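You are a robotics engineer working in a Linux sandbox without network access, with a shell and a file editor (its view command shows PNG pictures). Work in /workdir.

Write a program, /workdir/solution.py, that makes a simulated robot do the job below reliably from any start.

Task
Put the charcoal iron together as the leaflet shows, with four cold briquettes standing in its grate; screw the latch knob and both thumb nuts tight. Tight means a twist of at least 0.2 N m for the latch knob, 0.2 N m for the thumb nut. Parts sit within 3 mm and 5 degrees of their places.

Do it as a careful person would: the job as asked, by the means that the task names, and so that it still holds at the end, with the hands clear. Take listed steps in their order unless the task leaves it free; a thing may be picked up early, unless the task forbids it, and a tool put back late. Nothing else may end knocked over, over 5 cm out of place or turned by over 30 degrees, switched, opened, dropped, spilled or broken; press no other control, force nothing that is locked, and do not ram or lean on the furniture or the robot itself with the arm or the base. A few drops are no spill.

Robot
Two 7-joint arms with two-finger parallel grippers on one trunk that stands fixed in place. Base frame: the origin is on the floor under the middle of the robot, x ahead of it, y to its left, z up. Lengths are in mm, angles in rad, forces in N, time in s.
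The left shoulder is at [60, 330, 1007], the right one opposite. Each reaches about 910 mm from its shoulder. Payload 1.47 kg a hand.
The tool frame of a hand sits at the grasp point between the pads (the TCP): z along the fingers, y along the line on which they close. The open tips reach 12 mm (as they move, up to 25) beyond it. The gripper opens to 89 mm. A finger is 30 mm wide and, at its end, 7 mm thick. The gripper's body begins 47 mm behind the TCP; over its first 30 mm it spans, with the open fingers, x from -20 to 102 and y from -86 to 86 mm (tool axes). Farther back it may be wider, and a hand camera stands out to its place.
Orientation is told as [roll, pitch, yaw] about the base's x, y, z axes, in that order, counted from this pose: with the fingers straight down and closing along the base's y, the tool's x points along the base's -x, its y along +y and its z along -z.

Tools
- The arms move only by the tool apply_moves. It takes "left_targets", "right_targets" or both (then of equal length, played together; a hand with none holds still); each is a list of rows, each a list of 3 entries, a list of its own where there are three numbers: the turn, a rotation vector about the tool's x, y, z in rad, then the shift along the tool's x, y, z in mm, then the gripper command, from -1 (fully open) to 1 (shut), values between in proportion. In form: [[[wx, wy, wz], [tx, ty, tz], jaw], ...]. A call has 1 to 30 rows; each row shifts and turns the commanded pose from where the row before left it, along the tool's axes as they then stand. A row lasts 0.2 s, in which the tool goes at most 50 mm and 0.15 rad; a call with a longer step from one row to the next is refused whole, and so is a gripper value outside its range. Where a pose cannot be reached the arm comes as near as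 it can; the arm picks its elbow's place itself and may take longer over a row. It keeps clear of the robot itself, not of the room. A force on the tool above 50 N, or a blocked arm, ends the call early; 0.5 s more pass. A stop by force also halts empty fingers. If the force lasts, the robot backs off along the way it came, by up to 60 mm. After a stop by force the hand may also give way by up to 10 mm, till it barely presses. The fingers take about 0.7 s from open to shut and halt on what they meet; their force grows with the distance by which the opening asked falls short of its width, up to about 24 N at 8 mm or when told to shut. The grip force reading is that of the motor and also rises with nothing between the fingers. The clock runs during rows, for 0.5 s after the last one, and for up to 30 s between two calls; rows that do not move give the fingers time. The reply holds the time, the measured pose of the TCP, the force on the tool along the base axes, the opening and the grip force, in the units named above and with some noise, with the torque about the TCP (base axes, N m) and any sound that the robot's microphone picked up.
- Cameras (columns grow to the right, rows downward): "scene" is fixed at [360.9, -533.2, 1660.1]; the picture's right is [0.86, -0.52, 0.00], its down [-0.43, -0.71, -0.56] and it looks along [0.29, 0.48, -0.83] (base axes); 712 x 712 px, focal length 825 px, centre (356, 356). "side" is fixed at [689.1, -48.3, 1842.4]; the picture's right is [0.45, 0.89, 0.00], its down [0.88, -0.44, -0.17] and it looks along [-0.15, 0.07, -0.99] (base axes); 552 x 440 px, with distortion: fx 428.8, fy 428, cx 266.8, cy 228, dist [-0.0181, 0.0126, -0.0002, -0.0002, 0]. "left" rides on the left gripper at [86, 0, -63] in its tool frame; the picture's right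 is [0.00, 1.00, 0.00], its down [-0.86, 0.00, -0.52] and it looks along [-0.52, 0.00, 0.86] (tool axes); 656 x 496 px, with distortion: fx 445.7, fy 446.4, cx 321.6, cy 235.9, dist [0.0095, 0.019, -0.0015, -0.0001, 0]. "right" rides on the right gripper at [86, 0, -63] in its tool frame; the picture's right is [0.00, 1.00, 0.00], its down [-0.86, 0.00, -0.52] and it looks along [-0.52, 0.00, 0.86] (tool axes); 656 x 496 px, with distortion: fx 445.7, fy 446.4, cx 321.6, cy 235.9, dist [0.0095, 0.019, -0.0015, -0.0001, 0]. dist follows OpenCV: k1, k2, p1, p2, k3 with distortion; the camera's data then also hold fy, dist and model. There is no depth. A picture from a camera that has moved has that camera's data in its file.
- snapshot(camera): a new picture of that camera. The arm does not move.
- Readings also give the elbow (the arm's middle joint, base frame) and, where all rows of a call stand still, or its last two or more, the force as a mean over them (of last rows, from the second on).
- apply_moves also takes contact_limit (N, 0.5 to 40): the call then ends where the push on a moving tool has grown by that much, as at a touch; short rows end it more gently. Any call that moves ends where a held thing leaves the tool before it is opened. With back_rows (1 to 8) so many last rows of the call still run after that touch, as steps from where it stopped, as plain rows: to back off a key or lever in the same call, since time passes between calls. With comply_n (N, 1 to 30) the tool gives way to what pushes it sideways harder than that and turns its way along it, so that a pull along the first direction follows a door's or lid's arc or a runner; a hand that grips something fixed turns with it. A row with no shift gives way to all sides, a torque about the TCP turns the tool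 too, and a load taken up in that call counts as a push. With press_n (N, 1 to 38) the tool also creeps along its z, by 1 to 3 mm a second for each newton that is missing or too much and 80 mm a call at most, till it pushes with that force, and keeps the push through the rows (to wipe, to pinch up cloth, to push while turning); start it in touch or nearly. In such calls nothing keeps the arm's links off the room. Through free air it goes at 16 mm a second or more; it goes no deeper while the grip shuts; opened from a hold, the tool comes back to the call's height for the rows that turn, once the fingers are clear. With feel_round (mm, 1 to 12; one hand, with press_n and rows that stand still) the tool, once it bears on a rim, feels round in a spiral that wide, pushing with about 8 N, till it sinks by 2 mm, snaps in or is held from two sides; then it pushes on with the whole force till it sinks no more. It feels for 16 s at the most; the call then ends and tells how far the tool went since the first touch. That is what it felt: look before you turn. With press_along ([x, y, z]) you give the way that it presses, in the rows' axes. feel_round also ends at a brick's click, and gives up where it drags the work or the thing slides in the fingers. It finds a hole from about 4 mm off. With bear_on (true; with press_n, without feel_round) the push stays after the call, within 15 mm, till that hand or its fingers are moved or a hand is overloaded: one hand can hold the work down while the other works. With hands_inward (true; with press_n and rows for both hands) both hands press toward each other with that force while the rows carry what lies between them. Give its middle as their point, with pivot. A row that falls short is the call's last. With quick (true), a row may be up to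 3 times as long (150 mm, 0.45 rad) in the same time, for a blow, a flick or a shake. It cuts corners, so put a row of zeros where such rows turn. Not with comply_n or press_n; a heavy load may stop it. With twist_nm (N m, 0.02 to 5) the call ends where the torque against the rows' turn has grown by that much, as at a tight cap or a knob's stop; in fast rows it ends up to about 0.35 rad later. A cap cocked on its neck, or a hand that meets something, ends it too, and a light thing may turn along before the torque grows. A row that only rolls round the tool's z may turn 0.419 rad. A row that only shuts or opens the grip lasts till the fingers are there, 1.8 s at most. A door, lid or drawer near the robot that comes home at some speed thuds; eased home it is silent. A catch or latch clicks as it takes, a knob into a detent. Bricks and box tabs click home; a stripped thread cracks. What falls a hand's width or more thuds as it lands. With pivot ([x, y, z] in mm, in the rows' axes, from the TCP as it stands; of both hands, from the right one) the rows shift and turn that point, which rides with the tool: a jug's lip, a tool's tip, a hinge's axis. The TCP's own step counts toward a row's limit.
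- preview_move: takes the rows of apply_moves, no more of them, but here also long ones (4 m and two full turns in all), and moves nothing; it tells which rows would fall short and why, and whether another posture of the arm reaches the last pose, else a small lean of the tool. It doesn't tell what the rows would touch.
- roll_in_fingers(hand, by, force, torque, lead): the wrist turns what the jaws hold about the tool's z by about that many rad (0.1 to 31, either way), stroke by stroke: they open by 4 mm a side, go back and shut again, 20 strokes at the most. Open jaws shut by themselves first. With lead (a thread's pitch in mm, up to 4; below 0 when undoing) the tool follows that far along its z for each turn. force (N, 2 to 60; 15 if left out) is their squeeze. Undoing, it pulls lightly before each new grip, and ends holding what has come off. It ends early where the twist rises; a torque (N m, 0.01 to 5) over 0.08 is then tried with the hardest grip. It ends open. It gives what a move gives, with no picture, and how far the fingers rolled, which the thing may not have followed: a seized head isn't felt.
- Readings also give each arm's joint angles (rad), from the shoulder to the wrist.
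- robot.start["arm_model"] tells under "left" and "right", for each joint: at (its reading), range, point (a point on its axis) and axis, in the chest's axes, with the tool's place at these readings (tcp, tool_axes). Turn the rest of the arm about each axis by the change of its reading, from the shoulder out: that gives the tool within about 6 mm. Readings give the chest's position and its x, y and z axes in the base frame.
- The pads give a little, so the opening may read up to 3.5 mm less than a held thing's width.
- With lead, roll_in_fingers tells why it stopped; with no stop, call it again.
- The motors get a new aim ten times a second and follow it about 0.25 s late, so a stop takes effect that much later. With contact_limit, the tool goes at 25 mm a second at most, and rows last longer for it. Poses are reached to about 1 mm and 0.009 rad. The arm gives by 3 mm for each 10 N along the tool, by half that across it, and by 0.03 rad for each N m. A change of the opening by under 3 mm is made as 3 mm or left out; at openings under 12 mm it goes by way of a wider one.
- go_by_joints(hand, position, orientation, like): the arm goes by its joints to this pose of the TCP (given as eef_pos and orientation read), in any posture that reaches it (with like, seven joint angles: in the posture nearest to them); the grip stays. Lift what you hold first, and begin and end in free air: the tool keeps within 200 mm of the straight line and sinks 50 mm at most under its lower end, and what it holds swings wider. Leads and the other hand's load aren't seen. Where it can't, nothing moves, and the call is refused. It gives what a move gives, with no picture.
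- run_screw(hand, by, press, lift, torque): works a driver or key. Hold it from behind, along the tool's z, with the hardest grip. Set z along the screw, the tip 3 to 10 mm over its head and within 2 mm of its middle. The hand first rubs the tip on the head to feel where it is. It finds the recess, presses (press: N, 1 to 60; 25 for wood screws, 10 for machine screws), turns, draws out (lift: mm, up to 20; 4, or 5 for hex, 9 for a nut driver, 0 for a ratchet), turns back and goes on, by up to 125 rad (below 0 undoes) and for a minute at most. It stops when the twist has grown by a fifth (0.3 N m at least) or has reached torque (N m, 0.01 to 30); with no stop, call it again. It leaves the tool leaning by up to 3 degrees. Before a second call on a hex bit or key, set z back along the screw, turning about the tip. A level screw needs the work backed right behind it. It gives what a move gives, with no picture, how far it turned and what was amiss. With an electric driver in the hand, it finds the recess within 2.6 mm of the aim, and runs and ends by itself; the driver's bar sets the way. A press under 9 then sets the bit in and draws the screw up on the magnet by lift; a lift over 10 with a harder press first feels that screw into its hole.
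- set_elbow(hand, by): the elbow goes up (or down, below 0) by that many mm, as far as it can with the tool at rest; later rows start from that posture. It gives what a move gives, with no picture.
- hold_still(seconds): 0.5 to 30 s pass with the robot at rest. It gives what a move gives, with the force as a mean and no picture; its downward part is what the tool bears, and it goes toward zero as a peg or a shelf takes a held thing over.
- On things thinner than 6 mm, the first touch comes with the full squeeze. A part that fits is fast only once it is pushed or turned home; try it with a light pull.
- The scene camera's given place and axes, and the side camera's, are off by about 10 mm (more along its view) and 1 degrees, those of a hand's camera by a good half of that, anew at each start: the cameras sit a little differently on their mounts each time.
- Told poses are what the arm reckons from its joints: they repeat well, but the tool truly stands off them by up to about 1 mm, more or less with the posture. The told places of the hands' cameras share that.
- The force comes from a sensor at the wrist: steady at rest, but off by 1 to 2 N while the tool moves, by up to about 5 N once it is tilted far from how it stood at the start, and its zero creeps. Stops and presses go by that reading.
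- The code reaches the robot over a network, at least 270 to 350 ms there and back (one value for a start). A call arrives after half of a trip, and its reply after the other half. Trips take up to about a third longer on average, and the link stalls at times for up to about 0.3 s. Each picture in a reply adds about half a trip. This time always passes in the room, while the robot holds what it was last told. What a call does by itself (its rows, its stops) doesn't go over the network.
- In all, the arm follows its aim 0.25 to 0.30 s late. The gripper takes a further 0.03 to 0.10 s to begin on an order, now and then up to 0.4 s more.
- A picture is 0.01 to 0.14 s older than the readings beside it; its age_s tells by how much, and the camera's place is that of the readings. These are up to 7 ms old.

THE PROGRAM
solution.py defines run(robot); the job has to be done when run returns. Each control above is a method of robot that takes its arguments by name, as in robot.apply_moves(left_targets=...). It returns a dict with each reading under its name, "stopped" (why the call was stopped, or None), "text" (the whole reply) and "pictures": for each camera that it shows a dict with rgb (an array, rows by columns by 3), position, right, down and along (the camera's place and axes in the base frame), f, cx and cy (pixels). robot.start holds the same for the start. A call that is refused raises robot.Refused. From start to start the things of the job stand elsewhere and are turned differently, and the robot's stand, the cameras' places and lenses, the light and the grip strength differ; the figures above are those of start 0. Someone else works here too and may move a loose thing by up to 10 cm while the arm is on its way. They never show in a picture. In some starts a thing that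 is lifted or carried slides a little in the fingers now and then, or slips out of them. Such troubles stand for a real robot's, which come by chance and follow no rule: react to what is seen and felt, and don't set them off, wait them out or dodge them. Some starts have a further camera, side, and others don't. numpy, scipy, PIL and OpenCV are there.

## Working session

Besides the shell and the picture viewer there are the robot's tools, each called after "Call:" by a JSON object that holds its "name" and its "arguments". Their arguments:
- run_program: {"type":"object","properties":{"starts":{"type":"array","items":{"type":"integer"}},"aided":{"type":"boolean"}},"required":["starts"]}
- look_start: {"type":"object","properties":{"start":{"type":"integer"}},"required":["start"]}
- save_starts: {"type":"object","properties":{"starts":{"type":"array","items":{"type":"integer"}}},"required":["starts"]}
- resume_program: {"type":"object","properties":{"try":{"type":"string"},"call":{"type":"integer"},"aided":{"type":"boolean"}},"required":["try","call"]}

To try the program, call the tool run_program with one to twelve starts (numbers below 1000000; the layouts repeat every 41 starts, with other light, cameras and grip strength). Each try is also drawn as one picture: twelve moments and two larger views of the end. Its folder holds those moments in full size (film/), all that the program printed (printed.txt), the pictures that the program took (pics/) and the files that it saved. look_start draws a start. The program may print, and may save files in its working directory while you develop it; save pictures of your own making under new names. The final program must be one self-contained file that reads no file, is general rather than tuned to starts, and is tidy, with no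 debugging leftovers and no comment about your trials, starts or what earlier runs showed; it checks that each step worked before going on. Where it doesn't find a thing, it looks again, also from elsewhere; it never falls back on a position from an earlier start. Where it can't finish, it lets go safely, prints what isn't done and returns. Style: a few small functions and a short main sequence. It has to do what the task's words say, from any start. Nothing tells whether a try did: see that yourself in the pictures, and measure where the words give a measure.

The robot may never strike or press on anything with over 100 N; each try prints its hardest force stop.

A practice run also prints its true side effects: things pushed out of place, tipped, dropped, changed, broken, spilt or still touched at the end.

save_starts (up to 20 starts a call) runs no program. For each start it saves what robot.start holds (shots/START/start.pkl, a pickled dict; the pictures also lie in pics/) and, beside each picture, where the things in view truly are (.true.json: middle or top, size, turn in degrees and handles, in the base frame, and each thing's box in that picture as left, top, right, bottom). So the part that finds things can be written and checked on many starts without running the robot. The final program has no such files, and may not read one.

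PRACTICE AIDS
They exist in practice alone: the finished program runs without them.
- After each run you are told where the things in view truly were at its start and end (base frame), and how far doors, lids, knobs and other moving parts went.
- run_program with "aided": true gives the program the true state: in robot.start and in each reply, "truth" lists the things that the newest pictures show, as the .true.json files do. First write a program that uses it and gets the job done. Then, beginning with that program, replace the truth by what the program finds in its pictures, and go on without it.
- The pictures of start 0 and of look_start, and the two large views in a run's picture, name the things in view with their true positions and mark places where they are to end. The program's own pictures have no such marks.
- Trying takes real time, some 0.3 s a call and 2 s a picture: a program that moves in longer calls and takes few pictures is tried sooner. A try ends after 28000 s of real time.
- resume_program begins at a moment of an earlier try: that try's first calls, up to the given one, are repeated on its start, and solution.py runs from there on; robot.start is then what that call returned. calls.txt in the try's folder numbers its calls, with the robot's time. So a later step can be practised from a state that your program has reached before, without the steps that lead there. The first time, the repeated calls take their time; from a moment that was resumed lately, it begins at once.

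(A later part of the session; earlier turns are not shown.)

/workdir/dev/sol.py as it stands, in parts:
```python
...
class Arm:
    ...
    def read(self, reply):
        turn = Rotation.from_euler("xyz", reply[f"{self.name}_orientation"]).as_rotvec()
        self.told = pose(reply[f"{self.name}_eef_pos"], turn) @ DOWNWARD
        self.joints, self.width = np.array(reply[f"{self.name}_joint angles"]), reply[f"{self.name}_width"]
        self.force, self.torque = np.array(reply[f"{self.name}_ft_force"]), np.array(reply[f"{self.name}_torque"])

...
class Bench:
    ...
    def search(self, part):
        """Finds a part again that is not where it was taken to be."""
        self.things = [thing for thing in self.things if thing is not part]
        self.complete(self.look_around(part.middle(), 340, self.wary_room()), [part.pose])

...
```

```bash
cd /workdir; dev/lg 021_start4 575 630 200; sed -n '/^\[612 /,/^\[617 /p' runs/021_start4/log.txt | cut -c1-200 | head -30
```

```text
[575 1275s] . l 22 {'twist_nm': 0.16} p [614.5 146.7 938.3] w 27.6 F [-0.7 0.5 1.4] Tz 0.0 
[576 1279s] . l 12 p [614.4 147.4 938.8] w 27.1 F [0.4 0.5 1.1] Tz 0.05 
[577 1285s] . l 22 {'twist_nm': 0.16} p [614.2 146.6 938.5] w 27.1 F [ 0.4 -2.3 0.8] Tz 0.05 
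[578 1289s] . l 12 p [614.6 147.5 939.4] w 28.1 F [-0.5 0.4 1. ] Tz 0.04 
[579 1294s] . l 22 {'twist_nm': 0.16} p [614.1 146.6 938.9] w 28.1 F [-0.1 -0.1 4. ] Tz 0.04 
[580 1298s] . l 12 p [614.3 147.1 939. ] w 28.1 F [-0.5 0. 1.7] Tz 0.04 
[581 1304s] . l 22 {'twist_nm': 0.16} p [614.3 146.6 938.6] w 28.1 F [-0.5 0.2 1. ] Tz 0.03 
[582 1308s] . l 12 p [614.3 147.1 938.5] w 27.1 F [-0.1 0.1 0.9] Tz 0.03 
[583 1313s] . l 22 {'twist_nm': 0.16} p [614.4 146.8 938. ] w 27.1 F [-0.2 -0.3 0.9] Tz 0.01 
[584 1317s] . l 12 p [614.4 147.4 939.1] w 28.1 F [-0.6 0.3 1. ] Tz 0.04 
[585 1323s] . l 22 {'twist_nm': 0.16} p [614.2 146.7 938.6] w 28.1 F [ 0. -2.5 2. ] Tz 0.03 
[586 1327s] . l 12 p [614.2 147.1 938.2] w 27.6 F [0.1 0.3 1.1] Tz 0.05 
[587 1333s] . l 22 {'twist_nm': 0.16} p [614.3 146.9 938. ] w 27.6 F [-0.1 0.3 1. ] Tz -0.01 
[588 1337s] . l 12 p [614.1 146.8 940.1] w 27.1 F [-2.2 1.2 1.1] Tz 0.04 
[589 1344s] . l 22 {'twist_nm': 0.16} p [614.2 147.2 939.6] w 27.1 F [-0.9 0.6 2.9] Tz 0.0 
[590 1348s] . l 12 p [614.1 146.7 939.2] w 28.1 F [-1.9 1.1 1.4] Tz 0.05 
[591 1354s] . l 22 {'twist_nm': 0.16} p [614.3 146.8 938.5] w 27.1 F [0. 0.6 1.1] Tz -0.14 STOP row 21 the torque grew by the amount asked; the commanded pose is now the measured one 
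[592 1358s] . l 12 p [614.4 146.8 939.4] w 27.1 F [-0.3 0.5 3.3] Tz 0.06 
[592 1358s] > greatest_twist 
[593 1359s] . l 1 p [614.4 146.8 939.3] w 27.1 F [-0.6 0.6 3.6] Tz 0.22 
[594 1360s] . l 1 p [614.4 146.7 939.2] w 27.1 F [-0.4 0.6 3.8] Tz 0.23 
[595 1361s] . l 1 p [614.4 146.6 939.1] w 27.6 F [-0.5 0.8 3.7] Tz 0.26 
[596 1363s] . l 1 p [614.3 146.5 939.1] w 27.6 F [-0.1 0.1 1.8] Tz 0.21 
[597 1364s] . l 1 p [614.5 146.7 939.1] w 27.6 F [-0.1 0.4 1.2] Tz 0.22 
[598 1365s] . l 1 p [614.3 146.5 939.1] w 28.1 F [-0.7 0.2 1.3] Tz 0.19 
[599 1366s] . l 1 p [614.5 146.8 939.1] w 28.1 F [-0.3 0.6 1. ] Tz 0.18 
[600 1368s] . l 1 p [614.3 146.5 939.1] w 28.1 F [-0.8 0.2 1.2] Tz 0.15 
[601 1369s] . l 1 p [614.5 146.7 939. ] w 28.1 F [-0.4 0.3 1.1] Tz 0.16 
[602 1370s] . l 1 p [614.5 146.6 939. ] w 28.1 F [-1.2 0.4 1.5] Tz 0.14 
[603 1372s] . l 1 p [614.6 146.7 939. ] w 28.1 F [-0.2 0.3 1.1] Tz 0.11 
[604 1373s] . l 1 p [614.6 146.7 939. ] w 28.1 F [-0.4 0.4 1. ] Tz 0.11 
[605 1374s] . l 1 p [614.6 146.7 939. ] w 27.6 F [-0.5 0.4 1.3] Tz 0.1 
[606 1376s] . l 1 p [614.6 146.7 939. ] w 27.6 F [-0.6 0.6 1.4] Tz 0.06 
[607 1377s] . l 1 p [614.6 146.7 939. ] w 27.6 F [-0.5 0.5 1.3] Tz 0.03 
[608 1378s] . l 1 p [614.6 146.7 939. ] w 27.1 F [-0.5 0.3 1. ] Tz 0.03 
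[609 1380s] . l 1 p [614.7 146.8 939. ] w 27.1 F [-0.3 0.2 1. ] Tz 0.13 
[610 1381s] . l 1 p [614.8 146.8 939. ] w 27.1 F [-0.3 0.2 1. ] Tz 0.19 
[610 1381s] < greatest_twist 0.23
[611 1388s] . l 22 {'twist_nm': 0.16} p [614.4 146.7 938.5] w 27.6 F [-0.5 0.3 1.2] Tz 0.04 
[612 1392s] . l 12 p [615. 147.9 938.8] w 38.0 F [-0.4 -0.6 0.7] Tz 0.03 
[612 1392s] ! SETBACK screw the nut is not between the fingers
[612 1392s] > recover 
[613 1393s] . l 2 p [613.9 147.5 938.3] w 49.2 F [-0.3 0.4 0.9] Tz 0.02 
[614 1395s] . l 5 p [614. 147.8 946.7] w 49.2 F [-0.4 0.1 0.9] Tz 0.02 
[614 1395s] > check_iron 
[615 1397s] . l 2 p [614. 147.8 946.8] w 88.8 F [-0.4 0.3 1. ] Tz 0.02 
[615 1397s] = refit lid q0.00 moved [0. 0. 0.] est[614.6 49.7 870.4] lean0.1 err[ 0.6 -1.3 -0.6] tilt0 dyaw0.2
[615 1397s] = candidates body []
[615 1397s] = refit lid q0.00 moved [0. 0. 0.] est[614.6 49.7 870.4] lean0.1 err[ 0.6 -1.3 -0.6] tilt0 dyaw0.2
[615 1397s] = candidates body []
[615 1397s] = refit lid q0.00 moved [0. 0. 0.] est[614.6 49.7 870.4] lean0.1 err[ 0.6 -1.3 -0.6] tilt0 dyaw0.2
[615 1397s] = candidates body []
[615 1397s] ! SETBACK check_iron the iron is not to be seen
[615 1397s] > recover 
[616 1400s] . l 5 p [614.1 148.4 957.7] w 88.8 F [-0.4 0.3 1. ] Tz 0.02 
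[616 1400s] > check_iron 
[616 1400s] = refit lid q0.00 moved [0. 0. 0.] est[614.6 49.7 870.4] lean0.1 err[ 0.6 -1.3 -0.6] tilt0 dyaw0.2
[616 1400s] = candidates body []
[616 1400s] = refit lid q0.00 moved [0. 0. 0.] est[614.6 49.7 870.4] lean0.1 err[ 0.6 -1.3 -0.6] tilt0 dyaw0.2
[616 1400s] = candidates body []
[616 1400s] = refit lid q0.00 moved [0. 0. 0.] est[614.6 49.7 870.4] lean0.1 err[ 0.6 -1.3 -0.6] tilt0 dyaw0.2
[616 1400s] = candidates body []
[616 1400s] ! SETBACK check_iron the iron is not to be seen
[616 1400s] > recover 
[617 1404s] . l 5 p [613.9 150.1 966. ] w 88.8 F [-0.5 0.4 0.9] Tz 0.01 
[617 1404s] > check_iron 
[617 1404s] = refit lid q0.00 moved [0. 0. 0.] est[614.6 49.7 870.4] lean0.1 err[ 0.6 -1.3 -0.6] tilt0 dyaw0.2
[617 1404s] = candidates body []
[617 1404s] = refit lid q0.00 moved [0. 0. 0.] est[614.6 49.7 870.4] lean0.1 err[ 0.6 -1.3 -0.6] tilt0 dyaw0.2
[617 1404s] = candidates body []
[617 1404s] = refit lid q0.00 moved [0. 0. 0.] est[614.6 49.7 870.4] lean0.1 err[ 0.6 -1.3 -0.6] tilt0 dyaw0.2
[617 1404s] = candidates body []
[617 1404s] ! SETBACK check_iron the iron is not to be seen
[617 1404s] > recover 
[618 1408s] . l 5 p [614. 151.6 975.2] w 88.8 F [-0.2 0.3 1. ] Tz 0.02 
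[618 1408s] > check_iron 
[618 1408s] = refit lid q0.00 moved [0. 0. 0.] est[614.6 49.7 870.4] lean0.1 err[ 0.6 -1.3 -0.6] tilt0 dyaw0.2
[618 1408s] = candidates body []
[618 1408s] = refit lid q0.00 moved [0. 0. 0.] est[614.6 49.7 870.4] lean0.1 err[ 0.6 -1.3 -0.6] tilt0 dyaw0.2
[618 1408s] = candidates body []
[618 1408s] = refit lid q0.00 moved [0. 0. 0.] est[614.6 49.7 870.4] lean0.1 err[ 0.6 -1.3 -0.6] tilt0 dyaw0.2
[618 1408s] = candidates body []
[618 1408s] ! SETBACK check_iron the iron is not to be seen
[618 1408s] > recover 
[619 1412s] . l 5 p [613.7 152.3 984.1] w 88.8 F [-0.6 0.4 0.9] Tz 0.02 
[619 1412s] > check_iron 
[619 1412s] = refit lid q0.00 moved [0. 0. 0.] est[614.6 49.7 870.4] lean0.1 err[ 0.6 -1.3 -0.6] tilt0 dyaw0.2
[619 1412s] = candidates body []
[619 1412s] = refit lid q0.00 moved [0. 0. 0.] est[614.6 49.7 870.4] lean0.1 err[ 0.6 -1.3 -0.6] tilt0 dyaw0.2
[619 1412s] = candidates body []
[619 1412s] = refit lid q0.00 moved [0. 0. 0.] est[614.6 49.7 870.4] lean0.1 err[ 0.6 -1.3 -0.6] tilt0 dyaw0.2
[619 1412s] = candidates body []
[619 1412s] ! SETBACK check_iron the iron is not to be seen
[619 1412s] > recover 
[620 1416s] . l 5 p [613.5 154. 993.1] w 88.8 F [-0.6 0.3 0.9] Tz 0.02 
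[620 1416s] > check_iron 
[620 1416s] = refit lid q0.00 moved [0. 0. 0.] est[614.6 49.7 870.4] lean0.1 err[ 0.6 -1.3 -0.6] tilt0 dyaw0.2
[620 1416s] = candidates body []
[620 1416s] = refit lid q0.00 moved [0. 0. 0.] est[614.6 49.7 870.4] lean0.1 err[ 0.6 -1.3 -0.6] tilt0 dyaw0.2
[620 1416s] = candidates body []
[620 1416s] = refit lid q0.00 moved [0. 0. 0.] est[614.6 49.7 870.4] lean0.1 err[ 0.6 -1.3 -0.6] tilt0 dyaw0.2
[620 1416s] = candidates body []
[620 1416s] ! SETBACK check_iron the iron is not to be seen
[620 1416s] > recover 
[621 1420s] . l 5 p [ 613.3 155.7 1011.8] w 88.8 F [-0.5 0.5 1.2] Tz 0.02 
[621 1420s] > check_iron 
[621 1420s] = refit lid q0.00 moved [0. 0. 0.] est[614.6 49.7 870.4] lean0.1 err[ 0.6 -1.3 -0.6] tilt0 dyaw0.2
[621 1420s] = candidates body []
[627 1433s] = refit lid q0.51 moved [0.7 0.3 0.3] est[615.3 50.1 870.7] lean0.2 err[ 1.3 -0.9 -0.3] tilt0 dyaw-0.2
[627 1433s] > review 
[627 1433s] > tour 
[612 1392s]  . apply l 12  p [615.  147.9 938.8] w 38.0 F [-0.4 -0.6  0.7] Tz 0.03   
[612 1392s] ! SETBACK screw the nut is not between the fingers
[612 1392s] > recover 
[613 1393s]  . apply l 2  p [613.9 147.5 938.3] w 49.2 F [-0.3  0.4  0.9] Tz 0.02   
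[614 1395s]  . apply l 5  p [614.  147.8 946.7] w 49.2 F [-0.4  0.1  0.9] Tz 0.02   
[614 1395s] > check_iron 
[615 1397s]  . apply l 2  p [614.  147.8 946.8] w 88.8 F [-0.4  0.3  1. ] Tz 0.02   
[615 1397s]  = refit lid q0.00 moved [0. 0. 0.] est[614.6  49.7 870.4] lean0.1 err[ 0.6 -1.3 -0.6] tilt0 dyaw0.2
[615 1397s]  = candidates body []
[615 1397s]  = refit lid q0.00 moved [0. 0. 0.] est[614.6  49.7 870.4] lean0.1 err[ 0.6 -1.3 -0.6] tilt0 dyaw0.2
[615 1397s]  = candidates body []
[615 1397s]  = refit lid q0.00 moved [0. 0. 0.] est[614.6  49.7 870.4] lean0.1 err[ 0.6 -1.3 -0.6] tilt0 dyaw0.2
[615 1397s]  = candidates body []
[615 1397s] ! SETBACK check_iron the iron is not to be seen
[615 1397s] > recover 
[616 1400s]  . apply l 5  p [614.1 148.4 957.7] w 88.8 F [-0.4  0.3  1. ] Tz 0.02   
[616 1400s] > check_iron 
[616 1400s]  = refit lid q0.00 moved [0. 0. 0.] est[614.6  49.7 870.4] lean0.1 err[ 0.6 -1.3 -0.6] tilt0 dyaw0.2
[616 1400s]  = candidates body []
[616 1400s]  = refit lid q0.00 moved [0. 0. 0.] est[614.6  49.7 870.4] lean0.1 err[ 0.6 -1.3 -0.6] tilt0 dyaw0.2
[616 1400s]  = candidates body []
[616 1400s]  = refit lid q0.00 moved [0. 0. 0.] est[614.6  49.7 870.4] lean0.1 err[ 0.6 -1.3 -0.6] tilt0 dyaw0.2
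[616 1400s]  = candidates body []
[616 1400s] ! SETBACK check_iron the iron is not to be seen
[616 1400s] > recover 
[617 1404s]  . apply l 5  p [613.9 150.1 966. ] w 88.8 F [-0.5  0.4  0.9] Tz 0.01   
```

```bash
cd /workdir; cat > dev/tw.py <<'EOF'
"twist sequences"
import re,sys
for r in sys.argv[1:]:
  print('==',r);L=open(f'/workdir/runs/{r}/log.txt').read().split('\n');cur=None;n=0
  for i,l in enumerate(L):
    if '==== STEP' in l and ('knob' in l or 'nut' in l): print(l.split()[4],end=' ');n=0
    if 'twist_nm' in l: n+=1
    if 'roll_' in l: print('    ',l[:400])
    if '> greatest_twist' in l: cur=[re.search(r'Tz (\S+)',L[i-1]).group(1),'|']
    elif '< greatest_twist' in l: print(n,'strokes',l.split()[0],' '.join(cur).replace('0.','.'),'=>',l.split()[-1][:5]);cur=None
    elif cur is not None: cur.append(re.search(r'Tz (\S+)',l).group(1))
EOF
python3 dev/tw.py 021_start{7,30,1,4,9}; python3 - <<'EOF'
import numpy as np,glob
R=[]
for f in glob.glob('/workdir/runs/021_*/miss.txt'):
    L=open(f.replace('miss','log')).read().split('\n');kind={}
    for l in L:
        p=l.split()
        if len(p)>3 and p[2]=='.': kind[int(p[0][1:])]=('goby' if p[3]=='go_by' else 'press' if 'press_n' in l else 'twist' if 'twist' in l else 'cl' if 'contact_l' in l else 'move')
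    for l in open(f):
        p=l.split()
        if p[2]=='0': R.append((kind.get(int(p[0])),p[3],np.array(p[4:],float)))
np.set_printoptions(precision=2,suppress=True)
for k in('goby','move','cl','twist'):
  for load in('-','lid','briquette'):
    m=np.array([x[2][:6] for x in R if x[0]==k and x[1]==load])
    if len(m): n=np.linalg.norm(m,axis=1);print(k,load,len(m),'mean',m[n<5].mean(0),'sd',m[n<5].std(0),'pct',np.percentile(n,[50,90,99]),(n>2.5).sum())
EOF
```

```text
== 021_start7
6 20 strokes [387 .07 | .26 .21 .2 .18 .15 .1 .16 .25 .28 .29 .35 => 0.339
11 13 strokes [594 .06 | .22 .2 .26 .22 .25 .21 .17 .17 .16 .12 .1 .09 .03 .04 .15 .2 .24 .29 => 0.3
12 13 strokes [680 .01 | .09 .03 .08 .14 .2 .23 .23 .24 .25 .31 .36 => 0.35
== 021_start30
6 20 strokes [527 -.01 | .11 -.09 .09 .17 .2 .3 .29 .36 => 0.35
11 13 strokes [733 .07 | .18 .16 .13 .13 .11 .07 .04 .03 .1 .17 .21 .25 .3 .3 .25 .22 .23 .21 => 0.27
12 13 strokes [828 .02 | .01 .11 .18 .22 .25 .29 .24 .29 .23 .23 .23 .2 .19 .16 .15 .12 .11 .09 => 0.26
14 strokes [848 .04 | .1 .08 .02 .01 .1 .17 .25 .26 .24 .24 .21 .21 .2 .18 .17 .14 .11 .09 => 0.23
15 strokes [868 .04 | .1 .09 .06 .02 .06 .14 .22 .29 .31 .26 .23 .21 .16 .16 .16 .13 .08 .09 => 0.28
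== 021_start1
6 20 strokes [418 -.06 | .23 .19 .17 .11 .03 .09 .17 .21 .26 .29 .29 .36 => 0.37
11 13 strokes [625 .0 | .09 .06 .03 -.03 .09 .15 .18 .16 .23 .19 .24 .26 .34 => 0.350
12 13 strokes [716 .04 | .23 .25 .24 .25 .24 .19 .17 .15 .14 .1 .09 .06 .0 .04 .15 .21 .21 .33 => 0.33
== 021_start4
6 22 strokes [394 .04 | .15 .11 .12 .12 .13 .07 .13 .19 .24 .24 .29 .28 .35 => 0.329
11 13 strokes [610 .06 | .22 .23 .26 .21 .22 .19 .18 .15 .16 .14 .11 .11 .1 .06 .03 .03 .13 .19 => 0.23
== 021_start9
6 22 strokes [355 -.16 | .29 .28 .29 .38 => 0.39
11 13 strokes [552 .0 | .03 .12 .21 .23 .25 .28 .33 => 0.33
12 13 strokes [626 .08 | .27 .27 .32 => 0.32
goby - 1580 mean [-0.02 -0.01 -0.   -0.   -0.02  0.  ] sd [0.41 0.41 0.4  0.14 0.14 0.13] pct [0.64 1.05 1.58] 0
goby lid 22 mean [-0.12  0.12  0.29  0.01 -0.02 -0.04] sd [0.39 0.54 0.5  0.14 0.17 0.15] pct [0.84 1.32 1.58] 0
goby briquette 125 mean [ 0.   -0.   -0.12  0.01 -0.01  0.02] sd [0.42 0.38 0.42 0.13 0.11 0.13] pct [0.66 1.03 1.38] 0
move - 981 mean [ 0.03 -0.05 -0.04 -0.02 -0.01 -0.16] sd [0.42 0.39 0.67 0.13 0.13 0.46] pct [0.78 1.36 5.1 ] 35
move lid 32 mean [-0.1  -0.02  0.13  0.01  0.08 -0.01] sd [0.29 0.39 1.03 0.15 0.32 0.17] pct [ 1.94 46.83 48.91] 16
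move briquette 61 mean [-0.01  0.06 -0.11 -0.01 -0.   -0.  ] sd [0.32 0.33 0.45 0.13 0.14 0.15] pct [0.65 0.94 1.3 ] 0
cl - 91 mean [ 0.   -0.01  0.07 -0.   -0.01 -0.03] sd [0.35 0.31 0.47 0.13 0.12 0.15] pct [0.61 1.04 1.3 ] 0
cl lid 2 mean [-0.18 -0.54  0.07 -0.1   0.2   0.06] sd [0.01 0.08 0.12 0.01 0.09 0.  ] pct [0.64 0.7  0.72] 0
twist - 208 mean [-0.07 -0.01 -0.52 -0.04  0.01  0.25] sd [0.45 0.28 0.39 0.12 0.15 0.62] pct [0.98 1.45 1.96] 0
```

```bash
cd /workdir; dev/lg 021_start30 262 300 200 | grep -v '\] \. [lr]'; sed -n '/^\[358 /,/^\[389 /p' runs/021_start30/log.txt | grep -v -e go_by -e snap | cut -c1-190; dev/lg 021_start30 389 445 200 | grep -v '\] \. [lr]'; dev/lg 021_start4 270 291 200 | grep -v '\] \. [lr]'
```

```text
[270 529s] = refit briquette q0.68 moved [-0.6 0.7 -2.1] est[499.5 71.3 765.7] lean90.3 err[-0.5 0.3 -0.3] tilt90
[270 529s] > pick briquette left cost4.8 at[499.6 71.5 766.3] lean90 grasp[-16.3 0. 38.3] tilt-30
[276 542s] = refit briquette q0.50 moved [-1. 0.2 -0.1] est[498.6 71.6 766.3] lean90.0 err[-1.4 0.6 0.3] tilt90
[280 551s] > check_load 
[282 552s] < check_load slid[ 4.1 0.4 0.8 -0.1 -10.7 0.3] q0.49 est[498.5 71.6 816.9] lean100.9 err[-0.5 0.6 0.9] tilt90
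[282 552s] > insert 
[282 552s] > carry 
[282 552s] ! SETBACK carry the briquette cannot be set down as it is held
[282 552s] ! SETBACK insert the briquette cannot be set down as it is held
[282 552s] > recover 
[283 555s] > set_down 
[283 555s] > carry 
[287 565s] > check_load 
[289 566s] < check_load slid[-0.2 0. -0.2 -0.1 0.2 0.3] q0.37 est[424.7 130.2 822.3] lean0.4 err[1.7 0.2 0.3] tilt11
[291 570s] > release 
[358 706s]   . apply r 5  p [ 566.5 -118.3  914.7] w 32.0 F [-0.2 -0.6  0.4] Tz 0.0   
[358 706s] > sits 
[359 708s]  . apply r 2  p [ 566.5 -118.2  914.4] w 88.8 F [-0.2 -0.1  0.4] Tz 0.0   
[368 725s]  = refit body q0.26 moved [-0.2 -1.8  1.9] est[ 564.9 -149.   797. ] lean0.4 err[-0.1 -1.   3. ] tilt0 dyaw0.7
[368 725s] ! SETBACK sits the iron is not where it was
[368 725s] > recover 
[369 728s]  . apply r 5  p [ 563.7 -181.5 1118.9] w 88.8 F [-1.2 -0.3  0.7] Tz 0.05   
[369 728s] > check_iron 
[376 739s]  = refit body q0.29 moved [ 0.4 -1.1  1.5] est[ 565.5 -148.3  796.6] lean0.5 err[ 0.5 -0.3  2.6] tilt0 dyaw0.5
[376 739s]  = candidates body []
[389 763s] = refit body q0.45 moved [ 1.3 -3.3 2.1] est[ 566.4 -150.6 797.1] lean0.2 err[ 1.4 -2.6 3.1] tilt0 dyaw-0.4
[389 763s] > sits 
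[396 774s] = refit body q0.57 moved [-0.2 -1.7 0.7] est[ 566.2 -152.3 795.8] lean0.5 err[ 1.2 -4.3 1.8] tilt0 dyaw-0.5
[396 774s] = refit lid q0.48 moved [-0.1 2.5 -1.4] est[ 566.6 -151.8 870.9] lean1.7 err[ 0.6 -2.8 -0.1] tilt0 dyaw0.0
[396 774s] < sits False
[396 774s] > search 
[409 798s] = candidates lid [(0.56, '[ 566.2 -149.5 871.6]', 0)]
[409 798s] > recover 
[410 802s] > check_iron 
[417 814s] = refit body q0.59 moved [-0.7 -0.6 -0.9] est[ 565.7 -151.2 794.2] lean0.2 err[ 0.7 -3.2 0.2] tilt0 dyaw-0.4
[417 814s] > pick lid right cost1.2 at[ 566.2 -149.5 871.6] lean0 grasp[-30.5 -0. 31.7] tilt-0
[421 822s] = refit lid q0.58 moved [-0.6 0.6 -0. ] est[ 565.5 -148.9 871.6] lean0.2 err[-0.5 0.1 0.6] tilt0 dyaw0.1
[425 834s] > check_load 
[427 836s] < check_load slid[-1.7 0. -0.7 0.2 6.4 0.5] q0.47 est[ 563. -146.3 923.1] lean6.3 err[ 2. -0.3 2.1] tilt8 dyaw0.2
[427 836s] > insert 
[427 836s] > carry 
[428 839s] > check_load 
[430 840s] < check_load slid[ 0. 0.3 -0.5 0. 1.1 0. ] q0.44 est[ 565.9 -151.4 921.4] lean1.0 err[ 0.9 -0.4 1.4] tilt2 dyaw0.5
[430 840s] = refit body q0.00 moved [0. 0. 0.] est[ 566.4 -150.6 795.1] lean0.1 err[ 1.4 -2.6 1.1] tilt0 dyaw-0.4
[430 840s] > lower 
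[433 851s] < lower True off[-1.3 2.7 1. ]
[433 851s] > release 
[435 856s] > sits 
[443 869s] = refit body q0.68 moved [ 0.3 2. -0.8] est[ 566.7 -148.5 794.2] lean0.2 err[ 1.7 -0.5 0.2] tilt0 dyaw-0.1
[443 869s] = refit lid q0.62 moved [-1.2 0.8 0.1] est[ 565.3 -149.4 870.8] lean0.1 err[ 0.3 -0.4 -0.2] tilt0 dyaw-0.2
[443 869s] < sits True
[443 869s] ==== STEP 6 knob real 1961
[443 869s] > pick knob right cost10.6 at[420. -78.6 766.2] lean90 grasp[23.5 0. 37. ] tilt67
[270 533s] = refit body q0.72 moved [ 0.2 -0. 0.1] est[615.2 51.9 794.1] lean0.2 err[ 0.2 -0.1 0.1] tilt0 dyaw-0.4
[270 533s] = refit lid q0.53 moved [-0.7 -0.2 -0. ] est[614.7 50. 870.5] lean0.3 err[ 0.7 -1. -0.5] tilt0 dyaw-0.2
[270 533s] < sits True
[270 533s] ==== STEP 6 knob real 1465
[270 533s] > pick knob left cost6.6 at[459.6 165.8 765. ] lean90 grasp[-15.1 0. 39.1] tilt-30
[276 548s] = refit knob q0.60 moved [ 3.9 0.9 -0. ] est[463.5 166.7 765. ] lean90.0 err[ 0.5 0.7 -1. ] tilt90
[276 548s] > search 
[290 573s] = candidates knob [(0.74, '[463.4 166.4 765. ]', 90)]
[290 573s] ! SETBACK pick the knob has moved
[290 573s] > recover 
[291 577s] > check_iron 
```

```bash
cd /workdir; ls; wc -l dev/src/*.py dev/sol.py; cat dev/wrap.py
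```

```text
dev
pics
runs
shots
solution.py
start0
view
   171 dev/src/1_geometry.py
   164 dev/src/2_models.py
   202 dev/src/3_vision.py
   140 dev/src/4_finding.py
   225 dev/src/5_arm.py
   144 dev/src/6_planning.py
   176 dev/src/7_bench.py
   290 dev/src/8_steps.py
  1512 dev/sol.py
  3024 total
"dev wrapper: logs calls, compares with the truth, saves states and views"
import sys,pickle,time,os,traceback,json
import numpy as np,cv2
sys.path.insert(0,'/workdir/dev')
import sol
from sol import *
KIND={'fire grate':'grate','charcoal briquette':'briquette','iron lid':'lid','heat shield':'shield','handle pillar':'pillar','wooden handle':'handle','latch knob':'knob','thumb nut':'nut','charcoal iron':'body','iron parts board':'board','iron leaflet':'leaflet'}
np.set_printoptions(precision=1,suppress=True,linewidth=200)
class G: told=set();n=0;t=0;truth=[];bench=None;views=[];depth=0;last=None;pic=0
def log(*a):
    print(f'[{G.n} {G.t:.0f}s]'+' '*G.depth,*a,file=G.f,flush=True)
class Proxy:
    def __init__(s,r): s.r=r;s.start=r.start;s.Refused=r.Refused
    def __getattr__(s,name):
        def call(**k):
            try: r=getattr(s.r,name)(**k)
            except s.r.Refused as e:
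                G.n+=1;log('. REFUSED',name,str(e)[:150]);raise
            G.n+=1;G.t=r.get('time',G.t)
            if name=='snapshot':
                tr=r.get('truth') or [];G.truth=tr if isinstance(tr,list) else tr['things'];G.last=r['pictures'][k['camera']];G.pic+=1
            else:
                G.reply=r
                h=k.get('hand') or ('left' if 'left_targets' in k else 'right' if 'right_targets' in k else None)
                if h:
                    o={a:b for a,b in k.items() if a not in('left_targets','right_targets','hand','position','orientation','like','press_along')}
                    known=set(r)|{'time'};extra=[l for l in r['text'].split('\n') if l.split(':')[0].strip() not in known and l.strip()]
                    log('.',name[:5],h[0],len(k.get(h+'_targets',[])),o or '','p',np.array(r[h+'_eef_pos']),'w',r[h+'_width'],'F',np.array(r[h+'_ft_force']),'Tz',r[h+'_torque'][2],'STOP '+r['stopped'] if r['stopped'] else '',{a:r[a] for a in r if 'sound' in a or 'heard' in a} or '',' | '.join(extra)[:260])
            return r
        return call
def err(t):
    c=[x for x in G.truth if KIND.get(x['name'])==t.kind]
    if not c: return 'n/a'
    m=t.middle();o=min(c,key=lambda x:norm(x['centre']-m))
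    return f"est{m} lean{lean(t.pose):.1f} err{m-o['centre']} tilt{o['tilt']}"+(f" dyaw{(heading(t.pose)-o['yaw']+90)%180-90:.1f}" if t.kind not in ROUND_PARTS else '')
def wrap(owner,name,after=None,before=None):
    f=getattr(owner,name)
    def g(*a,**k):
        log('>',name,before(*a) if before else '');G.depth+=1
        try: r=f(*a,**k)
        except Setback as e:
            G.depth-=1;log('! SETBACK',name,e);raise
        G.depth-=1
        if after: log('<',name,after(r,*a))
        return r
    setattr(owner,name,g)
def state(b):
    return dict(n=G.n,things=[(t.kind,t.pose,t.loose) for t in b.things],table=b.table,active=b.arms.index(b.active),reply={k:v for k,v in G.reply.items() if k not in('pictures','truth')},
      arms=[dict(calibration=a.calibration.copy(),cast=a.cast,aim=a.aim,opening=a.opening) for a in b.arms],start=G.start)
def main(robot,resume=None,until=None):
    G.f=open('log.txt','w');p=Proxy(robot);t0=time.time()
    snap=Arm.snap
    def snap2(a):
        v=snap(a);b=G.bench;pic={k:x for k,x in G.last.items() if k!='rgb'}
        G.views.append(dict(n=G.n,name=a.name,pic=pic,joints=a.joints,width=a.width,cal=a.calibration.copy(),cast=a.cast,truth=G.truth,things=[(t.kind,t.pose) for t in b.things],load=a.load and (a.load.kind,a.grasp)))
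        log('. snap',a.name,len(G.views)-1)
        for t in G.truth:
            k=KIND.get(t['name'])
            if k in PARTS and b.named(k) and k not in b.missing() and not (a.load and a.load.kind==k):
                d=min(norm(x.middle()-t['centre']) for x in b.named(k))
                if d>9 and (k,str(t['centre'])) not in G.told: G.told.add((k,str(t['centre'])));log('? ELSEWHERE',k,t['centre'],t['tilt'],t['yaw'],f'{d:.0f}')
        return v
    Arm.snap=snap2
    fin=Arm.finish
    def fin2(a,reply,aim):
        a.read(reply);m=vector(inv(aim)@a.told)*(1,1,1,60,60,60)
        print(G.n,a.name,int(bool(reply['stopped'])),a.load.kind if a.load else '-',*m.round(2),*a.force,file=G.m,flush=True)
        return fin(a,reply,aim)
    Arm.finish=fin2;G.m=open('miss.txt','w')
    init=Bench.__init__
    def init2(b,r): init(b,r);G.bench=b
    Bench.__init__=init2
    refit=Bench.refit
    def refit2(b,t,*a,**k):
        place,q=refit(b,t,*a,**k);log('= refit',t.kind,f'q{q:.2f}','moved',moved(place,t.shape.middle)-t.middle(),err(Thing(t.kind,place)));return place,q
    Bench.refit=refit2
    cand=sol.candidates
    def cand2(kind,*a):
        r=cand(kind,*a);log('= candidates',kind,[(round(float(q),2),str(moved(x,SHAPES[kind].middle)),round(lean(x))) for q,x in r]);return r
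    sol.candidates=cand2
    wrap(sol,'pick',before=lambda b,t,h:f"{t.kind} {h.arm.name} cost{h.cost:.1f} at{t.middle()} lean{lean(t.pose):.0f} grasp{h.grasp[:3,3]} tilt{np.degrees(np.arcsin(h.grasp[2,0])):.0f}")
    g0={}
    def bl(a,*r): g0[0]=a.grasp;return ''
    wrap(sol,'check_load',before=bl,after=lambda r,a,*x:f"slid{vector(inv(g0[0])@a.grasp)*[1,1,1,57,57,57]} q{support(a.load.shape,a.load.pose,r,[]):.2f} "+err(a.load))
    wrap(sol,'lower',after=lambda r,a,t,e,*x:f"{r} off{(a.tool()@inv(a.grasp)-t)[:3,3]}")
    wrap(sol,'greatest_twist',after=lambda r,*a:r)
    wrap(sol,'sits',after=lambda r,*a:r)
    for n in('release','set_down','insert','screw','recover','carry','clear_hands'): wrap(sol,n)
    for n in('search','survey','tour','check_iron','review'): wrap(Bench,n)
    co=sol.carry_out
    def co2(b,step):
        k=[i for i,s in enumerate(ALL) if s is step][0]
        pickle.dump(state(b),open(f'state{k}.pkl','wb'));log(f'==== STEP {k} {step.kind} real {time.time()-t0:.0f}')
        return co(b,step)
    sol.carry_out=co2;ALL=list(STEPS)
    try:
        if resume:
            s=pickle.load(open(resume,'rb'));G.start=s['start'];p.start={**s['start'],**s['reply']};G.n=s['n'];G.reply=s['reply'];k=int(resume.split('state')[1][:-4])
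            def survey(b):
                b.things=[Thing(x,y) for x,y,_ in s['things']];b.table=s['table'];b.active=b.arms[s['active']]
                for t,x in zip(b.things,s['things']): t.loose=x[2]
                for a,x in zip(b.arms,s['arms']): a.__dict__.update(x)
            Bench.survey=survey;sol.STEPS=ALL[k:until]
        else: G.start={k:v for k,v in robot.start.items() if k not in('pictures','truth')};sol.STEPS=ALL[:until]
        sol.run(p)
    except Exception: log(traceback.format_exc());print(traceback.format_exc()[-700:])
    finally:
        pickle.dump(dict(start=G.start,views=G.views),open('views.pkl','wb'));print(f'calls {G.n} robot {G.t:.0f}s real {time.time()-t0:.0f}s')
```

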